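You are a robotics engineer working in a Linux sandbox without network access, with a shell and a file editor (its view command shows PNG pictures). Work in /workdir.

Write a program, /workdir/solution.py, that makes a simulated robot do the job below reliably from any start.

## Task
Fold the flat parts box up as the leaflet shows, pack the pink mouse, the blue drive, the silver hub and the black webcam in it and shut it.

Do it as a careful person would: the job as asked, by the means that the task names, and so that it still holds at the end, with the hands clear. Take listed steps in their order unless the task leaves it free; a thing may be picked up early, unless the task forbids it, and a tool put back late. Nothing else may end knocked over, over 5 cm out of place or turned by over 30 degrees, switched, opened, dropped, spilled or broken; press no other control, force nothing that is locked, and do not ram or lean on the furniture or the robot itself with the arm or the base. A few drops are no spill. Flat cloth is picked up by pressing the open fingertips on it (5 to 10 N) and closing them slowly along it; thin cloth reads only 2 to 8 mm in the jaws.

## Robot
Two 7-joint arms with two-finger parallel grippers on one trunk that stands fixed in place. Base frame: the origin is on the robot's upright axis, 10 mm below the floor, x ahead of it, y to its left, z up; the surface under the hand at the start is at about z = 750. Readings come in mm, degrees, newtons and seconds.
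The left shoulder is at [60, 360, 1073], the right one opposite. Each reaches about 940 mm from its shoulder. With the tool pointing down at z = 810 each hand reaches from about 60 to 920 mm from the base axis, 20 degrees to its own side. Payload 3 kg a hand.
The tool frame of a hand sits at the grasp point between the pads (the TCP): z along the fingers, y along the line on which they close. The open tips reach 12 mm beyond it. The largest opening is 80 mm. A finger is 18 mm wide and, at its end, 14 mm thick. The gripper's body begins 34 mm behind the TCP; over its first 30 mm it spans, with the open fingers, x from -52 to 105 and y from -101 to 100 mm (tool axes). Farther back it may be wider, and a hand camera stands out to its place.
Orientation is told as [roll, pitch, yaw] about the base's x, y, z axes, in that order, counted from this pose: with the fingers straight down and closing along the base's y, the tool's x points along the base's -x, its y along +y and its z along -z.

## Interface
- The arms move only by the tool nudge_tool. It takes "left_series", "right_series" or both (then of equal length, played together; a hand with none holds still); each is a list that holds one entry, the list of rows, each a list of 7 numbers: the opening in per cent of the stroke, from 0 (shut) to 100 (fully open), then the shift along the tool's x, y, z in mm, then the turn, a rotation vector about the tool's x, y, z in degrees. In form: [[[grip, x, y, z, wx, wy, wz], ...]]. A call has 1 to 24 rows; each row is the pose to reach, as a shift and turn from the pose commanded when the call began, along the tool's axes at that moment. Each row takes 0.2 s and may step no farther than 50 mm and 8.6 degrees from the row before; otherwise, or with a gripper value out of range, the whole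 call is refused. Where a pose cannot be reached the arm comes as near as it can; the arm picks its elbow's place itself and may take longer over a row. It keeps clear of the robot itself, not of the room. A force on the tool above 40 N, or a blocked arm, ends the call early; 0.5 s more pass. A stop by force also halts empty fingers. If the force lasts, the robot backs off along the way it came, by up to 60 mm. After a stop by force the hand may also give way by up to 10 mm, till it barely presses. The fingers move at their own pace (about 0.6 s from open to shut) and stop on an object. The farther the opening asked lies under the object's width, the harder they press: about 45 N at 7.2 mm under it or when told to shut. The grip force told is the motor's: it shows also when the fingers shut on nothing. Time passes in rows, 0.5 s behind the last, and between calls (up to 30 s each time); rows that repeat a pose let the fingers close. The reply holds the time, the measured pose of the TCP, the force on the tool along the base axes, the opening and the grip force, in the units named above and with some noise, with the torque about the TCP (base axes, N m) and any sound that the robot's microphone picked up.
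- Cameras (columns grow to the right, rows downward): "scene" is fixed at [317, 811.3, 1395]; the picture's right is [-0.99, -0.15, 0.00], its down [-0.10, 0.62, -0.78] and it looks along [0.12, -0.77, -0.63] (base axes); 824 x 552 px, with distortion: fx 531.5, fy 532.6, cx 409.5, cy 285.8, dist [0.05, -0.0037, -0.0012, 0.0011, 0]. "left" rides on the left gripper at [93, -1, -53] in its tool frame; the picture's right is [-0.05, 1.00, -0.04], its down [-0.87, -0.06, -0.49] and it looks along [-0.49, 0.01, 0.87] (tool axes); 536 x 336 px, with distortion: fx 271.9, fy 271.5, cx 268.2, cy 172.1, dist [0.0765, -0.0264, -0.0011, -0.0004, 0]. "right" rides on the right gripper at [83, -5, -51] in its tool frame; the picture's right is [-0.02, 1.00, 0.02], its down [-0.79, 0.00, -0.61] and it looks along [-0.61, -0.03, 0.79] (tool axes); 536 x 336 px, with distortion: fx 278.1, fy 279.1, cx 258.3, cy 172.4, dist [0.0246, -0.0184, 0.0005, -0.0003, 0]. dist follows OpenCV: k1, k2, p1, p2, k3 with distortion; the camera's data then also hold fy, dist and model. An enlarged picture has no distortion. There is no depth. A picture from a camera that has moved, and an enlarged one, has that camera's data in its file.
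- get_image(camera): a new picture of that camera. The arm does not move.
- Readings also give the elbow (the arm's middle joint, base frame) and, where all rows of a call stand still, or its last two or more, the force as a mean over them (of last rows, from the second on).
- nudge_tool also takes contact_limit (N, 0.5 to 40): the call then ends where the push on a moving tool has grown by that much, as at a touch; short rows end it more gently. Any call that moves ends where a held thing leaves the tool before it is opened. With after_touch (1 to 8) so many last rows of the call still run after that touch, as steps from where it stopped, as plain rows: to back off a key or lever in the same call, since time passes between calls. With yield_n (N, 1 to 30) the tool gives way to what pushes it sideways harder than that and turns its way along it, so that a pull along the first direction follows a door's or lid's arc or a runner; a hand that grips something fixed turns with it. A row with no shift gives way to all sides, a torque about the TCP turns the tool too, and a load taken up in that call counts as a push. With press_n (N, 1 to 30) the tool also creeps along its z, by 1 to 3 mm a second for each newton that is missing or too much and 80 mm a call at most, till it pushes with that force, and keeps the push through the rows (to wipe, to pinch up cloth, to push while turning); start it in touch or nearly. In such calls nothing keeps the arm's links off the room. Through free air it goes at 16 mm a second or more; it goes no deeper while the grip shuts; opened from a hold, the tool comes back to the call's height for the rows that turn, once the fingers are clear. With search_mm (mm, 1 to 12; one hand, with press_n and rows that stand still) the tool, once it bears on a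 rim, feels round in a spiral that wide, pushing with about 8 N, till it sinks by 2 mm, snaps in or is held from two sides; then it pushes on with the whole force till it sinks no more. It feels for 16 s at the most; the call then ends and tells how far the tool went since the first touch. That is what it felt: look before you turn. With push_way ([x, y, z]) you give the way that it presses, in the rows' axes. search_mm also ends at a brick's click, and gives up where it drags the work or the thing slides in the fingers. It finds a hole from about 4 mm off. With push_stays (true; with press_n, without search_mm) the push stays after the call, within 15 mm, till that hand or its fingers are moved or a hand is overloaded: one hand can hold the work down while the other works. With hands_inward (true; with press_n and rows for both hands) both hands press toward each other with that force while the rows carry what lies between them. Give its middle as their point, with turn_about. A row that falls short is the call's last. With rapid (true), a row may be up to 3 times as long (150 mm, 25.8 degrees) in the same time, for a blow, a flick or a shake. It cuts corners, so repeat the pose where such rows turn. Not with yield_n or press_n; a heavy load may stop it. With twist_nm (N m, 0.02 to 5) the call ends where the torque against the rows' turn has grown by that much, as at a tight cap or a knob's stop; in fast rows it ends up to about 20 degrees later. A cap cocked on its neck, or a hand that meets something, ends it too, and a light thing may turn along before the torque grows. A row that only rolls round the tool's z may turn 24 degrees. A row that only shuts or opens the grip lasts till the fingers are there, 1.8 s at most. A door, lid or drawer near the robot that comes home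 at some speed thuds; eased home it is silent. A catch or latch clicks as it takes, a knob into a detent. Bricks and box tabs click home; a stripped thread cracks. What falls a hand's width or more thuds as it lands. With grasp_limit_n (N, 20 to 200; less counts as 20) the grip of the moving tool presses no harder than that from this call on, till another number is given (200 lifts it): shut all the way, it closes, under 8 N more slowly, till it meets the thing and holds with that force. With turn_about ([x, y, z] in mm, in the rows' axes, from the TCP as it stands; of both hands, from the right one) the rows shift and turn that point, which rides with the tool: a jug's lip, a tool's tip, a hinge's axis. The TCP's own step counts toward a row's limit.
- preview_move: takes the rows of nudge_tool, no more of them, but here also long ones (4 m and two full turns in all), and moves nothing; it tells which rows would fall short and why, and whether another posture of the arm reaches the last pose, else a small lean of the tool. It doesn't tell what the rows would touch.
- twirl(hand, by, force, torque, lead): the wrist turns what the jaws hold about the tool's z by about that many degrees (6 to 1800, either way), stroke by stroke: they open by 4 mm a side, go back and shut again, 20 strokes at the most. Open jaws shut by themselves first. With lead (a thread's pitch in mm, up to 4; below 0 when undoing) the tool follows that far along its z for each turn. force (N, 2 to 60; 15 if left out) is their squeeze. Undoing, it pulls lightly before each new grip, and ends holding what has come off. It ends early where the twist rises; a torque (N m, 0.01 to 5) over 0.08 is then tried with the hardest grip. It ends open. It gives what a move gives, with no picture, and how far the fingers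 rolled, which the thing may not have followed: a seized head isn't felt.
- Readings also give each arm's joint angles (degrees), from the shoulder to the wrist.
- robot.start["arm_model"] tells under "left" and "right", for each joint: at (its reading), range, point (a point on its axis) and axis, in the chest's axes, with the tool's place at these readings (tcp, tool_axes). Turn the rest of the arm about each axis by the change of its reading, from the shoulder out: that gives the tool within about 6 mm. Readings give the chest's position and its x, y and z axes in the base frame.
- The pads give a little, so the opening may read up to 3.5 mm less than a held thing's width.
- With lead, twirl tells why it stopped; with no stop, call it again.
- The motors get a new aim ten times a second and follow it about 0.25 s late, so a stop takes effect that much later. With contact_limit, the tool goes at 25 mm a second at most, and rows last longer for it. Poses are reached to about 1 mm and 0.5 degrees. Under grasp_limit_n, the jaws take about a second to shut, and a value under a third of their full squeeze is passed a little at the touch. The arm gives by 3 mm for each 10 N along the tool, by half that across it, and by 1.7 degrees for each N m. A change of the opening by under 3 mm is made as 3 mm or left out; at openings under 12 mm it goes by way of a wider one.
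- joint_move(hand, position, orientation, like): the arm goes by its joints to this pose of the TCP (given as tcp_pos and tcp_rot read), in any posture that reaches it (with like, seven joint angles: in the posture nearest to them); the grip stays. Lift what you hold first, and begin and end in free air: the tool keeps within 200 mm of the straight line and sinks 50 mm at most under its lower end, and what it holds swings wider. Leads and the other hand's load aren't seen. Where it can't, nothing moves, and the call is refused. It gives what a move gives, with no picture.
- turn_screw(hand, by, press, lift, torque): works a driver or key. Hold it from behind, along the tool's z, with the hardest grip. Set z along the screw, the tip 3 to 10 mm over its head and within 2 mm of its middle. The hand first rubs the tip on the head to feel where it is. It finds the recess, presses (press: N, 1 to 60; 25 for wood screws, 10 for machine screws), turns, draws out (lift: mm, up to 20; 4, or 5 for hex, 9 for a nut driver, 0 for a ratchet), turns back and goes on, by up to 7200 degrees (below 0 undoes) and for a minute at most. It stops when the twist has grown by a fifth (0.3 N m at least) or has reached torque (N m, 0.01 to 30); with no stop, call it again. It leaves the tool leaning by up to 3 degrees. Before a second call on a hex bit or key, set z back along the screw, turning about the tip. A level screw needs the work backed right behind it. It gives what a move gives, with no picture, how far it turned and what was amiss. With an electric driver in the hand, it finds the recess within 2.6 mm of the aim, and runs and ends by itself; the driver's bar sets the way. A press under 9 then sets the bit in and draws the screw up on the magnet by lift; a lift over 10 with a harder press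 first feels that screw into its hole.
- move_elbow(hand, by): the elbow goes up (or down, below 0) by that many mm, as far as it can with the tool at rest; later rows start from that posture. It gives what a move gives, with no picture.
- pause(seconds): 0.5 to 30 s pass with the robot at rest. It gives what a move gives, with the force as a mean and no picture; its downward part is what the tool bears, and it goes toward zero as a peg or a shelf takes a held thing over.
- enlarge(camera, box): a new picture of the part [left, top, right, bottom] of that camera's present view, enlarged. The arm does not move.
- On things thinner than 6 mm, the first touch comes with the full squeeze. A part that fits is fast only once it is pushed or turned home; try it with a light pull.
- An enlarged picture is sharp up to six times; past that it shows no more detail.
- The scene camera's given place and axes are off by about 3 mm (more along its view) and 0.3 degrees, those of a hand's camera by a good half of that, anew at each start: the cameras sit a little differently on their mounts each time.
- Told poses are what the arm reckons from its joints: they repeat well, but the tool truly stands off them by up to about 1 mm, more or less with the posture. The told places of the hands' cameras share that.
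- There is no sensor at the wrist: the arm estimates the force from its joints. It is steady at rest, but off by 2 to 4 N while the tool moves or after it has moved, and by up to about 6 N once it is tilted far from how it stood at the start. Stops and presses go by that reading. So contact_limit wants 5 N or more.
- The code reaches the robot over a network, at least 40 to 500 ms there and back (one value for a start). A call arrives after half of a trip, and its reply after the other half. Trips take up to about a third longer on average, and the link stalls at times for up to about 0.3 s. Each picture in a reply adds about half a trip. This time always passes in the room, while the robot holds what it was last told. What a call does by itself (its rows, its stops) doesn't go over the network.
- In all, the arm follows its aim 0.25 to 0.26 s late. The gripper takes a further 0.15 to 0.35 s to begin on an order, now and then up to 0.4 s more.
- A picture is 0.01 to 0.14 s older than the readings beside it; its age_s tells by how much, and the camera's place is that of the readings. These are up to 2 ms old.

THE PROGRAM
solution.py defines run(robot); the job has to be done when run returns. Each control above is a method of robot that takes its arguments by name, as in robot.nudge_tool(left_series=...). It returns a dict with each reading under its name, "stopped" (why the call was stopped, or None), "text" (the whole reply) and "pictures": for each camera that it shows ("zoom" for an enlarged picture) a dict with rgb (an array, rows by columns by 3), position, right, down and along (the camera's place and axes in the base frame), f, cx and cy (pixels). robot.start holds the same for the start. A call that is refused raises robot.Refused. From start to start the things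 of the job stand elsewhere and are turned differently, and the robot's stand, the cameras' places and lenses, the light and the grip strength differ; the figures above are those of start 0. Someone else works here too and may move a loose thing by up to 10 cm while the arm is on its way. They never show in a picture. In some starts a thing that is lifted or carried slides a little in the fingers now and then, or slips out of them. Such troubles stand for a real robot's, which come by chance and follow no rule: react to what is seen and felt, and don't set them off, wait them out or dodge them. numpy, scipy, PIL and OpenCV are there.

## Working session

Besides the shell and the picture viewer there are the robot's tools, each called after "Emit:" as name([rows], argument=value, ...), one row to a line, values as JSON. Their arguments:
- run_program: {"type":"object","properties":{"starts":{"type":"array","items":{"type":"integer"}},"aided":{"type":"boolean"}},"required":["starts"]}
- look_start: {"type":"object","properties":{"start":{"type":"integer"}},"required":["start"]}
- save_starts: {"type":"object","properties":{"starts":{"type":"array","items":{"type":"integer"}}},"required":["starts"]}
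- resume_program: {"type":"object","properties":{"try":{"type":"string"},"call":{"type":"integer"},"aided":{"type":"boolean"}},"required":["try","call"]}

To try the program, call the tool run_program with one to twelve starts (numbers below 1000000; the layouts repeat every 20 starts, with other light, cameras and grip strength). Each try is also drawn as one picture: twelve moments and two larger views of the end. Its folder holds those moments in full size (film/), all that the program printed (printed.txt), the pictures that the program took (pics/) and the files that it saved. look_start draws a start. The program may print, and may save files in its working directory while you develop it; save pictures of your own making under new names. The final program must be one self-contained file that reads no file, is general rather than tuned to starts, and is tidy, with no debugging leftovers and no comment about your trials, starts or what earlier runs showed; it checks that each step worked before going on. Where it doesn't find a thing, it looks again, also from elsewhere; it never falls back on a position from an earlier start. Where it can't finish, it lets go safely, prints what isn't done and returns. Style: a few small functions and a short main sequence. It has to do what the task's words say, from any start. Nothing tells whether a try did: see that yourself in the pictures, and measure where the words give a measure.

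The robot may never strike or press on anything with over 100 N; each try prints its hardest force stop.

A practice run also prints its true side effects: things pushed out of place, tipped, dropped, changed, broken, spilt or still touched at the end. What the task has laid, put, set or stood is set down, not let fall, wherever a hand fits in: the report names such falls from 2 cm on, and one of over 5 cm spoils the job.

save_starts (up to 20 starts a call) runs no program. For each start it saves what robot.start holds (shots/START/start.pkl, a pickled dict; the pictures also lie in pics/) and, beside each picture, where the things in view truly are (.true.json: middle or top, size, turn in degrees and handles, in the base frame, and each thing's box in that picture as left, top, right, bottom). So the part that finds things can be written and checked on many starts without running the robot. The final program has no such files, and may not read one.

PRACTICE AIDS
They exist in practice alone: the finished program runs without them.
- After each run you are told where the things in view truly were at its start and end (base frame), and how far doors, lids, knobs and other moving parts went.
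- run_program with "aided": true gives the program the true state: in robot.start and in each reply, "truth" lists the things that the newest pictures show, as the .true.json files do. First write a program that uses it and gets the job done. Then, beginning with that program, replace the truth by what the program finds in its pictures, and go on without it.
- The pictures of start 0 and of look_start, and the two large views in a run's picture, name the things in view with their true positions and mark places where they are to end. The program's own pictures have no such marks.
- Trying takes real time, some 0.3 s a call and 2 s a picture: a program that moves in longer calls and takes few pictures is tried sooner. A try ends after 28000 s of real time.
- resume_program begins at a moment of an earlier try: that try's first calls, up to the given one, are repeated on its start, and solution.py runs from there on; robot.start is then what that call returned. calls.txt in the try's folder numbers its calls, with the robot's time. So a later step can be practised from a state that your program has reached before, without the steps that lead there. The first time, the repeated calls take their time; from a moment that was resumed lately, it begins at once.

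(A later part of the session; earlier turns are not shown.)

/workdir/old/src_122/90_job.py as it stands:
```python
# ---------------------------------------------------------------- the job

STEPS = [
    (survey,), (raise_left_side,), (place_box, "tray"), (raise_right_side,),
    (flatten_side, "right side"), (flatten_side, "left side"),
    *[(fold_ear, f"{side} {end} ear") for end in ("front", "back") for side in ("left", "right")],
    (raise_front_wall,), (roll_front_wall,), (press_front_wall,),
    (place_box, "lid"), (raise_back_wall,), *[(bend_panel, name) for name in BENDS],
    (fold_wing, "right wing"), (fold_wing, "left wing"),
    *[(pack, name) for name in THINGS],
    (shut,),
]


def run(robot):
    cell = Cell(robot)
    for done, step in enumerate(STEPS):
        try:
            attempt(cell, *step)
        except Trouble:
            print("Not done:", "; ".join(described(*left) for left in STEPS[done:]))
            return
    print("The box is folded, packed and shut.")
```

```bash
cd /workdir && dev/lg 124 113 187 197; dev/lg 124 115 186 197 | grep "way\|fold_ear"; grep -h -m1 -B8 "fold_ear r.*lfe=1" runs/124_start10[18]/log.txt | grep "way\|fold_ear r" | cut -c1-120
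```

```text
#187 reach r -140,-79,110 ln0 F-0,1,1 g31.8:0N  
   way 0 of 10
#188 descend r -140,-79,110 ln0 F-0,1,2 g0.0:31N  
#189 descend r -140,-79,110 ln0 F-0,1,1 g0.0:30N  
#190 descend r -140,-78,55 ln0 F-1,0,2 g0.0:30N  
#191 descend r -140,-78,11 ln0 F-0,-0,0 g0.0:30N  
#192 fold_ear r -68,-97,11 ln0 F-3,-2,2 g0.0:31N  box-1,+1,-0.1 lfe=76 ls=92
#193 fold_ear r -82,-45,15 ln0 F-0,-6,8 g0.0:30N  box-10,+32,-17.1 lfe=94 ls=94 rs=94
#194 fold_ear r -71,-101,11 ln0 F-0,1,1 g0.0:30N  rs=90
#195 let_go r -70,-101,11 ln0 F-0,1,1 g32.0:0N  
#196 rise r -70,-102,110 ln0 F0,-0,1 g32.0:0N  
#197 let_go l 101,48,26 ln30 F1,1,0 g31.8:0N  
   way 0 of 10
#193 fold_ear r -67,-97,11 ln0 F-2,-3,1 g0.0:28N  box-1,+2,+0.0 lfe=76 ls=92
#194 fold_ear r -84,-44,11 ln0 F1,0,-0 g0.0:27N  lfe=166 ls=85
#195 fold_ear r -70,-103,11 ln0 F1,2,0 g0.0:27N  lfe=88
```

```bash
cd /workdir && wc -l src/*.py && cat src/62_tray.py
```

```text
  132 src/10_geometry.py
   81 src/20_blank.py
  178 src/30_arm.py
  195 src/40_plan.py
  211 src/45_sight.py
   65 src/46_things.py
  171 src/50_look.py
  321 src/62_tray.py
   77 src/64_lid.py
  126 src/70_pack.py
   81 src/80_shut.py
   42 src/90_job.py
 1680 total
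# ---------------------------------------------------------------- making the tray

# For each work: a good x, y and yaw of the box, and places of a wrist (arm, x, y) with the least
# and the greatest distance that they may have from its shoulder.
WORK = {
    "tray": (vec(530, 150, -2), [("left", -140, 90, 230, 750), ("left", -330, -80, 200, 750),
                                 ("left", 100, -180, 300, 780), ("right", 150, -90, 300, 845),
                                 ("right", -250, -80, 485, 720)]),
    "lid": (vec(540, 150, -14), [("left", -100, 215, 335, 750), ("left", 100, -170, 300, 760),
                                 ("left", -214, 378, 290, 772), ("left", 214, 378, 290, 772),
                                 ("right", 0, -70, 300, 750)]),
}
ASIDE = vec(-30, -40, 0)  # takes the right hand from the left side out from under the left arm


def sign_of(name):
    """1 for a panel on the right, -1 for one on the left."""
    return np.sign(PANELS[name].outline[0][0])


def tipped(name, angle):
    """The floor's frame when it is tipped up about that panel's crease."""
    panel = PANELS[name]
    frame = swung(heading(panel.outward) * panel.hinge + UP * CARD / 2, heading(panel.outward + 90), angle)
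    return Frame(frame.origin + UP * angle / 27, R=frame.R)


def side_grip(name, y, camera, lean):
    """The pose that holds a side upright by its faces, leaning along it."""
    return tips(vec(PANELS[name].hinge * sign_of(name), y, 26), tool(camera, lean, 90), 0)


def over_wall(x, camera, y, z, lean, gap, side=None):
    """A pose at the front wall, leaning away from the box."""
    return tips(vec(x, y, z), tool(camera, lean, -90), gap, side)


def grip_card(arm, name):
    arm.grip(0, grasp_limit_n=FULL_GRIP)
    if arm.measured().gap < 1:
        raise Trouble(f"the {name} is not in the fingers")


def take_hold(cell, way, name):
    """Grip the side or wall at the way's first pose. The hand follows the edge of a slanting side
    while its fingers bring that upright."""
    grip, (cos, sin, _) = way.poses[0], heading(np.clip(cell.angles[name], 35, 90))
    slanting = shifted(grip, (WALL - 9.5 / sin) * cos * heading(PANELS[name].outward) + WALL * (sin - 1) * UP)
    width = 19 * cos / sin + CARD
    descend(cell, way.arm, slanting._replace(gap=width + 32))
    way.arm.grip(width + 5, grasp_limit_n=FULL_GRIP)
    way.arm.move(grip, step=8)
    grip_card(way.arm, name)
    return way


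def hold_down(cell, way, force):
    """Press on the card at the way's first pose, and keep pressing."""
    descend(cell, way.arm, way.poses[0])
    way.arm.press(-UP, force, settle=8, push_stays=True)


def at_left_edge(camera, angle, below):
    """The pose with the back of a finger on the left side and its tip that far below the edge."""
    lean = np.clip(angle / 4 - 4, -1, 15)
    cos, sin, _ = heading(max(angle, 90 - lean))
    edge = folded("left side", {"left side": angle}, (-146.5, -12, 0))
    return finger_back(edge + below * vec(cos, 0, -sin), tool(camera, lean, 180), 14, 0)


def rub_edge_up(cell, camera):
    """Push on the flat side's edge and take it up by friction. Where the finger loses it, the
    blank is slid a little, as the table's edge may be in the way."""
    holder, arm = cell.arms
    poses = [at_left_edge(camera, angle, 0.7) for angle in (0, 8, 16, 24, 32, 45)]
    arm.move(shifted(poses[0], vec(-4.5, 0, 40)), shifted(poses[0], -4.5 * X), step=10)
    arm.move(shifted(poses[0], 2 * X), step=3)
    arm.press(X, 15, settle=6)
    arm.aim = poses[0]
    arm.press(X, 15, *poses[1:3], step=3)
    if arm.force()[0] > -5:
        arm.back_off(40 * UP, ASIDE)
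        holder.drag(-10 * X)
        raise Trouble("the left side's edge slips off")
    arm.press(X, 13, *poses[3:5], step=3)
    arm.move(poses[5], step=4)
    arm.back_off(-35 * X)


def raise_left_side(cell):
    """The left hand holds the blank down while the right one pushes the side upright."""
    def pushing(camera):
        poses = [at_left_edge(camera, angle, 9) for angle in range(15, 140, 10)]
        coming = [shifted(poses[0], by - 14 * X) for by in (ASIDE + 36 * UP, 36 * UP, 0)]
        return Way(cell.right, coming + [shifted(pose, 2 * X) for pose in poses], how=camera)

    ways = [pushing(-90), pushing(90)]
    holds = [Way(cell.left, [tips(vec(50, 12, CARD + lean / 10), tool(toward + flip, lean, toward), OPEN)])
             for toward, lean, flip in product((0, 30, 60), (15, 25), (0, 180))]
    hold_down(cell, approach(cell, holds, "left side", helper=ways[0].poses[1::2]), 22)
    arm, poses, _, camera = reach(cell, ways, alone=False)
    descend(cell, arm, poses[0])
    if cell.angles["left side"] < 13:
        rub_edge_up(cell, camera)
    arm.move(*poses[1:3], step=15, settle=2)
    arm.move(*poses[3:], step=5)
    arm.back_off(-50 * X, ASIDE)
    cell.angles["left side"] = sprung(128)
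    withdraw(cell)
    confirm(cell, cell.left, "left side", 52)


def work_place(cell, work):
    """A place for the box that is on the table, clear of the rest, and in reach for that work."""
    box, outline, things = cell.box, edges(cell.angles, 25), thing_points(cell)[:, :2]
    support = vec((-128, -82, 0), (-128, 82, 0), (-80, 280, 0))
    elbow_room = along([(205, -130, 0), (205, 250, 0), (120, 340, 0)], 30)
    liked, needs = WORK[work]
    shoulders = vec(*[getattr(cell, need[0]).shoulder for need in needs])
    *wrists, nearest, farthest = vec(*[need[1:] for need in needs]).T

    def from_things(frame):
        return cdist(frame.to_base(outline)[:, :2], things).min()

    def cost(shift):
        frame = box.moved(*shift)
        away = norm((frame.to_base(np.column_stack([*wrists, nearest * 0])) - shoulders)[:, :2])
        lacking = vec(-cell.table.to_local(frame.to_base(support))[:, 0].min(),
                      -leaflet_distance(cell, frame.to_base(elbow_room)).min(),
                      np.maximum(nearest - away, away - farthest).max(), 28 - from_things(frame),
                      8 - min(from_things(box.moved(*shift * t)) for t in (0.3, 0.65)))
        return (norm((vec(*frame.origin[:2], frame.yaw) - liked) * (1, 0.6, 4))
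                + lacking.clip(0) @ (8, 8, 5, 12, 30))

    best = min(vec(*product(range(-120, 121, 20), range(-120, 161, 20), range(-66, 25, 6))), key=cost)
    return box.moved(*min(best + vec(*product((-7, 0, 7), (-7, 0, 7), (-2, 0, 2))), key=cost))


def place_box(cell, work):
    """Slide the box by a raised side to where the hands can do that work."""
    goal, card, ways = work_place(cell, work), standing_edges(cell.angles), []
    side = "right side" if cell.angles["right side"] > 45 else "left side"
    stages = [Frame(cell.box.to_local(goal.origin) * t + UP * z, (goal.yaw - cell.box.yaw) * t)
              for t, z in ((0, 0), (0, 2), (0.33, 2), (0.67, 2), (1, 2), (1, 0))]
    for arm, y, camera in product(cell.arms, (45, 0), (90, -90)):
        grip = side_grip(side, y, camera, 0)
        ways.append(Way(arm, [stage.place(grip) for stage in stages],
                        [stage.to_base(card) for stage in stages]))
    arm, poses, *_ = take_hold(cell, approach(cell, ways), side)
    arm.move(*poses, step=12)
    cell.box = Frame(cell.box.to_base(stages[-1].origin), cell.box.yaw + stages[-1].yaw)
    let_go(cell, arm)


def raise_right_side(cell):
    """The left hand keeps the side on the table while the right one tips the floor up and back."""
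    angles, hinge = np.linspace(0, 50, 8), -PANELS["left side"].hinge * X
    lifts = [tipped("right side", angle).to_base(hinge) - hinge for angle in angles]
    card = tipped("right side", 50).to_base(edges({"right side": 50, "left side": 40}))
    ways = [Way(cell.right, [shifted(side_grip("left side", -52, *how), lift) for lift in lifts])
            for how in product((-90, 90), (-15, 0, -28))]
    holds = [Way(cell.left, [tips(vec(122, 50, 4 + lean / 3), tool(camera, lean, camera + 90), 14)], [card])
             for camera, lean in product((0, 15, -15), (8, 17, 0))]
    right, poses, *_ = take_hold(cell, approach(cell, ways, helper=holds[0].poses), "left side")
    hold_down(cell, reach(cell, holds, alone=False, helper=poses), 22)
    right.move(*poses, step=15)
    rise(cell, cell.left, 60)
    right.move(*poses[::-1], step=15)
    cell.angles["right side"] = sprung(50)
    withdraw(cell)
    confirm(cell, cell.left, "right side", 13)


def hold_side(cell, holder, helper, *loose):
    """Hold the side that leaves the other hand room for those poses."""
    side = "right side" if holder is cell.left else "left side"
    grips = [side_grip(side, *vec(48, camera, lean) * -holder.sign)
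             for camera, lean in product((90, -90), (30, 15))]
    take_hold(cell, approach(cell, [Way(holder, [grip]) for grip in grips], *loose, helper=helper), side)


def flatten_side(cell, name):
    """Sweep the side over and press it down, so that it springs back to upright."""
    def sweeping(camera, angle):
        x, y, z = folded(name, {name: angle}, (143 * sign, 45 * sign, 0))
        lower, wider = vec(13, 3.5) * max(heading(angle)[0], 0)
        return tips(vec(x + (8 + wider) * sign, y, max(z - lower, 2)), tool(camera), 24)

    sign = sign_of(name)
    holder, arm = cell.arms if sign < 0 else cell.arms[::-1]
    ways = [Way(arm, [sweeping(camera, angle) for angle in range(20, 141, 10)]) for camera in (180, 0)]
    hold_side(cell, holder, ways[0].poses[::3], name)
    poses, way = reach(cell, ways, alone=False).poses, vec(-0.37 * sign, 0, -0.93)
    descend(cell, arm, shifted(poses[0], 7 * sign * X))
    arm.move(*poses, step=6)
    for _ in range(6):
        arm.press(way, 29, settle=9)
        if tip_of(arm.measured())[2] < 19.5:
            break
        arm.move(shifted(arm.aim, -6 * way), step=4)
    arm.back_off(-20 * way, -35 * way)
    cell.angles.update({ear: -35 for ear in PANELS if PANELS[ear].parent == name}, **{name: 90})
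    withdraw(cell)
    confirm(cell, cell.left, name, 78)


def ways_to_sweep(cell, arm, name):
    """Ways to push an ear round. On the side that is not held, the hand turns with the ear and
    pushes it near the floor, or that side would give way."""
    def pushing(lean, camera, angle):
        spot = sign_of(name) * (124 if held else 111), -arm.sign * 116, -11 if camera % 180 else -8
        R = tool(camera if held else camera + max(angle, 0), *lean)
        return tips(folded(name, {PANELS[name].parent: 90, name: angle}, spot), R, 0)

    held, away = sign_of(name) == arm.sign, -90 * arm.sign
    angles = np.linspace(min(cell.angles[name], 40) - 42, 172, 20)
    leans = (0, 0), (14, away), (20, away - 45), (20, away + 45), (25, 0)
    return [Way(arm, [pushing(*how, angle) for angle in (*angles, *angles[angles > 65][::-1])])
            for how in product(leans, (away, 180, 0) if held else (180, 0))]


def fold_ear(cell, name):
    """One hand holds the box, the other pushes the ear nearly onto its side: it springs back to square."""
    holder, arm = cell.arms if "front" in name else cell.arms[::-1]
    ways = ways_to_sweep(cell, arm, name)
    hold_side(cell, holder, ways[0].poses[::3], name)
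    poses = reach(cell, ways, alone=False).poses
    descend(cell, arm, poses[0])
    arm.move(*poses, step=10)
    cell.angles[name] = 90
    withdraw(cell)
    confirm(cell, cell.left, name, 60)


def ways_to_tip(cell, name, y, leans, angles):
    """Ways to fold a wall that lies on the table by tipping the floor up, held by its right side."""
    for angle, lean, camera in product(angles, leans, (90, -90)):
        grip, stages = side_grip("right side", y, camera, lean), np.linspace(0, angle, 8)
        yield Way(cell.left, [tipped(name, stage).place(grip) for stage in stages],
                  [tipped(name, stage).to_base(edges({**cell.angles, name: stage})) for stage in stages])


def raise_front_wall(cell):
    """The right hand keeps the wall on the table while the left one tips the floor up and back."""
    holds = [Way(cell.right, [over_wall(x, -90, -118, 8, lean, 14)])
             for lean, x in product((23, 17, 12), (-14, 20, -45))]
    ways = list(ways_to_tip(cell, "front wall", 53, (32, 24), (55, 50)))
    left, poses, *_ = take_hold(cell, approach(cell, ways, helper=holds[0].poses), "right side")
    hold_down(cell, reach(cell, holds, alone=False, helper=poses), 14)
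    left.move(*poses)
    cell.right.back_off(vec(0, -25, 20), vec(0, -55, 30))
    left.move(*poses[::-1])
    cell.angles["front wall"] = sprung(57)
    withdraw(cell)
    confirm(cell, left, "front wall", 14)


def rolling(x, camera, rest):
    """Poses that push the front wall up with the back of one finger, bend the inner wall over
    the ears with it, and bring both fingers down astride the double wall."""
    def pushing(wall, top, lean=25, gap=44):
        R, angles = tool(camera, lean, -90), {"front wall": wall, "wall top": top}
        edge, face = folded("inner wall", angles, [(x, -175, 0), (x, -165, 0)])
        return finger_back(edge + 10 * R[:, 2] if wall < 65 else face, R, gap, 90)

    pushes = [pushing(*stage) for stage in (
        (rest, 0, 15, 16), (max(rest, 48), 0, 22, 30), (62, 2), (75, 4), (88, 10), (90, 35), (90, 60))]
    astride = [over_wall(x, camera, *stage) for stage in (
        (-89, 33, 25, 40, -90), (-85, 30, 15, 37, -90), (-84, 27, 0, 34, -90), (-68.5, 16, 0, 31))]
    return [shifted(pushes[0], -14 * Y), *pushes, *astride]


def rock_home(arm, x, camera):
    """Pinch the double wall and rock it, which draws the inner wall's tabs down into their slots."""
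    arm.move(over_wall(x, camera, -70, 7, -10, 28), step=5)
    arm.move(over_wall(x, camera, -73, 7, -10, 0), step=4, settle=3)
    rocks = 0
    for lean in (-6, -2, 2, 6, *[0, -9] * 8):
        gap = arm.measured().gap
        arm.move(over_wall(x, camera, gap / 2 - 83, 8, lean, 0), step=4, settle=2)
        if rocks == 3:
            return
        rocks += lean == -9 and 2 * CARD < gap < 3.5 * CARD
    raise Trouble("the inner wall does not go home")


def roll_front_wall(cell):
    """Roll the inner wall over the ears and lock it."""
    hold_side(cell, cell.left, rolling(12, 180, 30)[-3:], "front wall")
    card = [standing_edges({**cell.angles, "front wall": 0})]
    arm, poses, _, how = reach(cell, [Way(cell.right, rolling(*how, cell.angles["front wall"]), card, how)
                                      for how in product((12, -20), (180, 0))], alone=False)
    descend(cell, arm, poses[0])
    for pose in poses[1:]:
        arm.move(pose, step=5, grasp_limit_n=FULL_GRIP)
    let_go(cell, cell.left)
    stand_by(cell, cell.left)
    rock_home(arm, *how)
    cell.angles.update({"front wall": 90, "wall top": 90, "inner wall": 90})
    withdraw(cell)


def press_front_wall(cell):
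    arm, (top,), *_ = approach(cell, [Way(cell.right, [tips(vec(0, -77, 50), tool(camera), OPEN)])
                                      for camera in (-90, 90)])
    descend(cell, arm, top)
    arm.move(shifted(top, -3 * UP), step=3)
    arm.press(-UP, 25, settle=12)
    rise(cell, arm)


def raise_back_wall(cell):
    """The lid's weight keeps the wall on the table while the tray is tipped up and back."""
    ways = list(ways_to_tip(cell, "back wall", -20, (-28, -22), (90, 80)))
    arm, poses, *_ = take_hold(cell, approach(cell, ways), "right side")
    arm.move(*poses, *poses[::-1])
    cell.angles["back wall"] = 25
    let_go(cell, arm)
    confirm(cell, arm, "back wall", 12)
```

```bash
cd /workdir && cat src/70_pack.py src/90_job.py
```

```text
# ---------------------------------------------------------------- packing

GRIP_HEIGHT, CARRY_HEIGHT = 4.0, 62.0


def way_to_carry(cell, name, place, arm, grip, slack, swing):
    """Take the thing with that grip, the fingers that much wider than it, and carry it low to the
    place, turning it by about that angle."""
    thing = cell.things[name]
    start, yaw = cell.box.to_local(thing.origin), thing.yaw - cell.box.yaw
    swing += half_turns_off(place.yaw - yaw - swing)
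    stages = [Frame((*(start + t * (place.origin - start))[:2], CARRY_HEIGHT), yaw + t * swing)
              for t in np.linspace(0, 1, 7)]
    first = Frame(start, yaw).place(grip)._replace(gap=min(THINGS[name].size[1] + slack, OPEN))
    return Way(arm, [first, *[stage.place(grip) for stage in stages]], how=(grip, slack, swing))


def approach_thing(cell, name, place):
    """Take a hand over the thing, and aim anew at what its camera shows from there."""
    for _ in range(4):
        expected = cell.things[name]
        least = half_turns_off(place.yaw + cell.box.yaw - expected.yaw)
        choices = product((0, 14, -14), (22, 13), (least, least - np.copysign(180, least)),
                          cell.arms[::-1], (0, 180))
        ways = [way_to_carry(cell, name, place, arm, tips(vec(off, 0, GRIP_HEIGHT), tool(camera), 0), *how)
                for off, *how, arm, camera in choices]
        way = reach(cell, ways, touching=name)
        if track(cell, name, views_over(cell, way)) and expected.distance(cell.things[name], 40) < 12:
            return way_to_carry(cell, name, place, way.arm, *way.how)
    raise Trouble(f"the {name} is not where it seemed")


def drag_clear(cell, name):
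    """Slide the thing under the fingertips away from what stands too near it."""
    def over(cameras):
        top = cell.box.to_local(cell.things[name].origin) + UP * (WALL + 15)
        return [Way(arm, [tips(top, tool(camera), 0)]) for arm, camera in product(cell.arms, cameras)]

    def room_along(shift):
        return sum(cdist((own + t * shift)[:, :2], near[:, :2]).min(1).clip(max=35).sum() for t in (0.5, 1))

    way = reach(cell, over((180, -90, 90)))
    if not track(cell, name, views_over(cell, way)):
        return
    own = cell.box.to_local(cell.things[name].to_base(square_grid(0.5, 0.25) * THINGS[name].size)).reshape(-1, 3)
    near = np.vstack([standing_edges(cell.angles), cell.box.to_local(thing_points(cell, but=name))])
    descend(cell, way.arm, over([azimuth(way.poses[0].R[:, 0])])[0].poses[0])
    way.arm.lower(GRIP_HEIGHT, step=2)
    way.arm.drag(max((26 * heading(angle) for angle in range(0, 360, 15)), key=room_along))


def grip_thing(arm, name):
    arm.grip(0, grasp_limit_n=25)
    if not 0.42 < arm.measured().gap / THINGS[name].size[1] < 1.2:
        raise Trouble(f"the {name} is not in the fingers")


def set_down(arm):
    """Lower what the hand holds till it stands, and open a little."""
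    arm.lower(GRIP_HEIGHT + 2, step=4)
    arm.grip(arm.measured().gap + 6)


def misplacement(cell, name):
    """How far the thing is from its place in the box."""
    return norm((cell.box.to_local(cell.things[name].origin) - THINGS[name].place.origin)[:2])


def look_into_box(cell):
    """Find the box and what is in it."""
    nearest_first = sorted(cell.arms, key=lambda arm: norm(arm.aim.p))
    ways = [Way(arm, [tips(UP * safe_height(cell) + 40 * heading(camera), tool(camera), OPEN)])
            for arm, camera in product(nearest_first, (-90, 180, 0))]
    inside = [name for name, thing in cell.things.items() if norm(cell.box.to_local(thing.origin)) < 120]
    views = views_over(cell, reach(cell, ways))
    look(cell, views)
    for name in inside:
        track(cell, name, views)


def taken_along(thing, start, end):
    """Where a thing is on the table after the hand that holds it went from one pose to the other."""
    R = end.R @ start.R.T
    x, y, _ = end.p + R @ (thing.origin - start.p)
    return Frame((x, y, thing.origin[2]), thing.yaw + azimuth(R[:, 0]))


def carry(cell, name, place):
    try:
        arm, (grip, *carried), *_ = approach_thing(cell, name, place)
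        descend(cell, arm, grip)
    except Trouble:
        drag_clear(cell, name)
        raise
    grip_thing(arm, name)
    try:
        arm.move(*carried, settle=1, loaded=True)
    finally:
        cell.things[name] = taken_along(cell.things[name], cell.box.place(grip), arm.commanded)
        grip_thing(arm, name)
        set_down(arm)


def pack(cell, name):
    try:
        carry(cell, name, THINGS[name].place)
    finally:
        withdraw(cell)
        look_into_box(cell)
    if misplacement(cell, name) > 14:
        raise Trouble(f"the {name} is not in its place")


def put_back(cell):
    """Return the things that someone has moved close to the card."""
    def from_card(thing):
        return norm(edges(cell.angles) - cell.box.to_local(thing.origin)).min()

    before = dict(cell.things)
    for name, views in zip(THINGS, tee(lookouts(cell), len(THINGS))):
        find_thing(cell, name, views)
    for name, thing in before.items():
        if from_card(cell.things[name]) < min(from_card(thing) - 20, 110):
            carry(cell, name, Frame(cell.box.to_local(thing.origin), thing.yaw - cell.box.yaw))


# ---------------------------------------------------------------- the job

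FOLDING = [
    (raise_left_side,), (place_box, "tray"), (raise_right_side,),
    (flatten_side, "right side"), (flatten_side, "left side"),
    *[(fold_ear, f"{side} {end} ear") for end in ("front", "back") for side in ("left", "right")],
    (raise_front_wall,), (roll_front_wall,), (press_front_wall,),
    (place_box, "lid"), (raise_back_wall,), *[(bend_panel, name) for name in BENDS],
    (fold_wing, "right wing"), (fold_wing, "left wing"),
]
STEPS = [(survey,), *FOLDING, *[(pack, name) for name in THINGS], (shut,)]


def described(step, *arguments):
    return ": ".join([step.__name__.replace("_", " "), *arguments])


def attempt(cell, step, *arguments, tries=5):
    """Do the step; where it goes wrong, take the hands off, clear the way and begin it again."""
    for remaining in reversed(range(tries)):
        try:
            return step(cell, *arguments)
        except Trouble as trouble:
            print(f"{described(step, *arguments)} failed: {trouble}")
            withdraw(cell)
            if not remaining:
                raise
        if (step, *arguments) in FOLDING:
            with suppress(Trouble):
                put_back(cell)
            withdraw(cell)


def run(robot):
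    cell = Cell(robot)
    for done, step in enumerate(STEPS):
        try:
            attempt(cell, *step)
        except Trouble:
            print("Not done:", "; ".join(described(*left) for left in STEPS[done:]))
            return
    print("The box is folded, packed and shut.")
```

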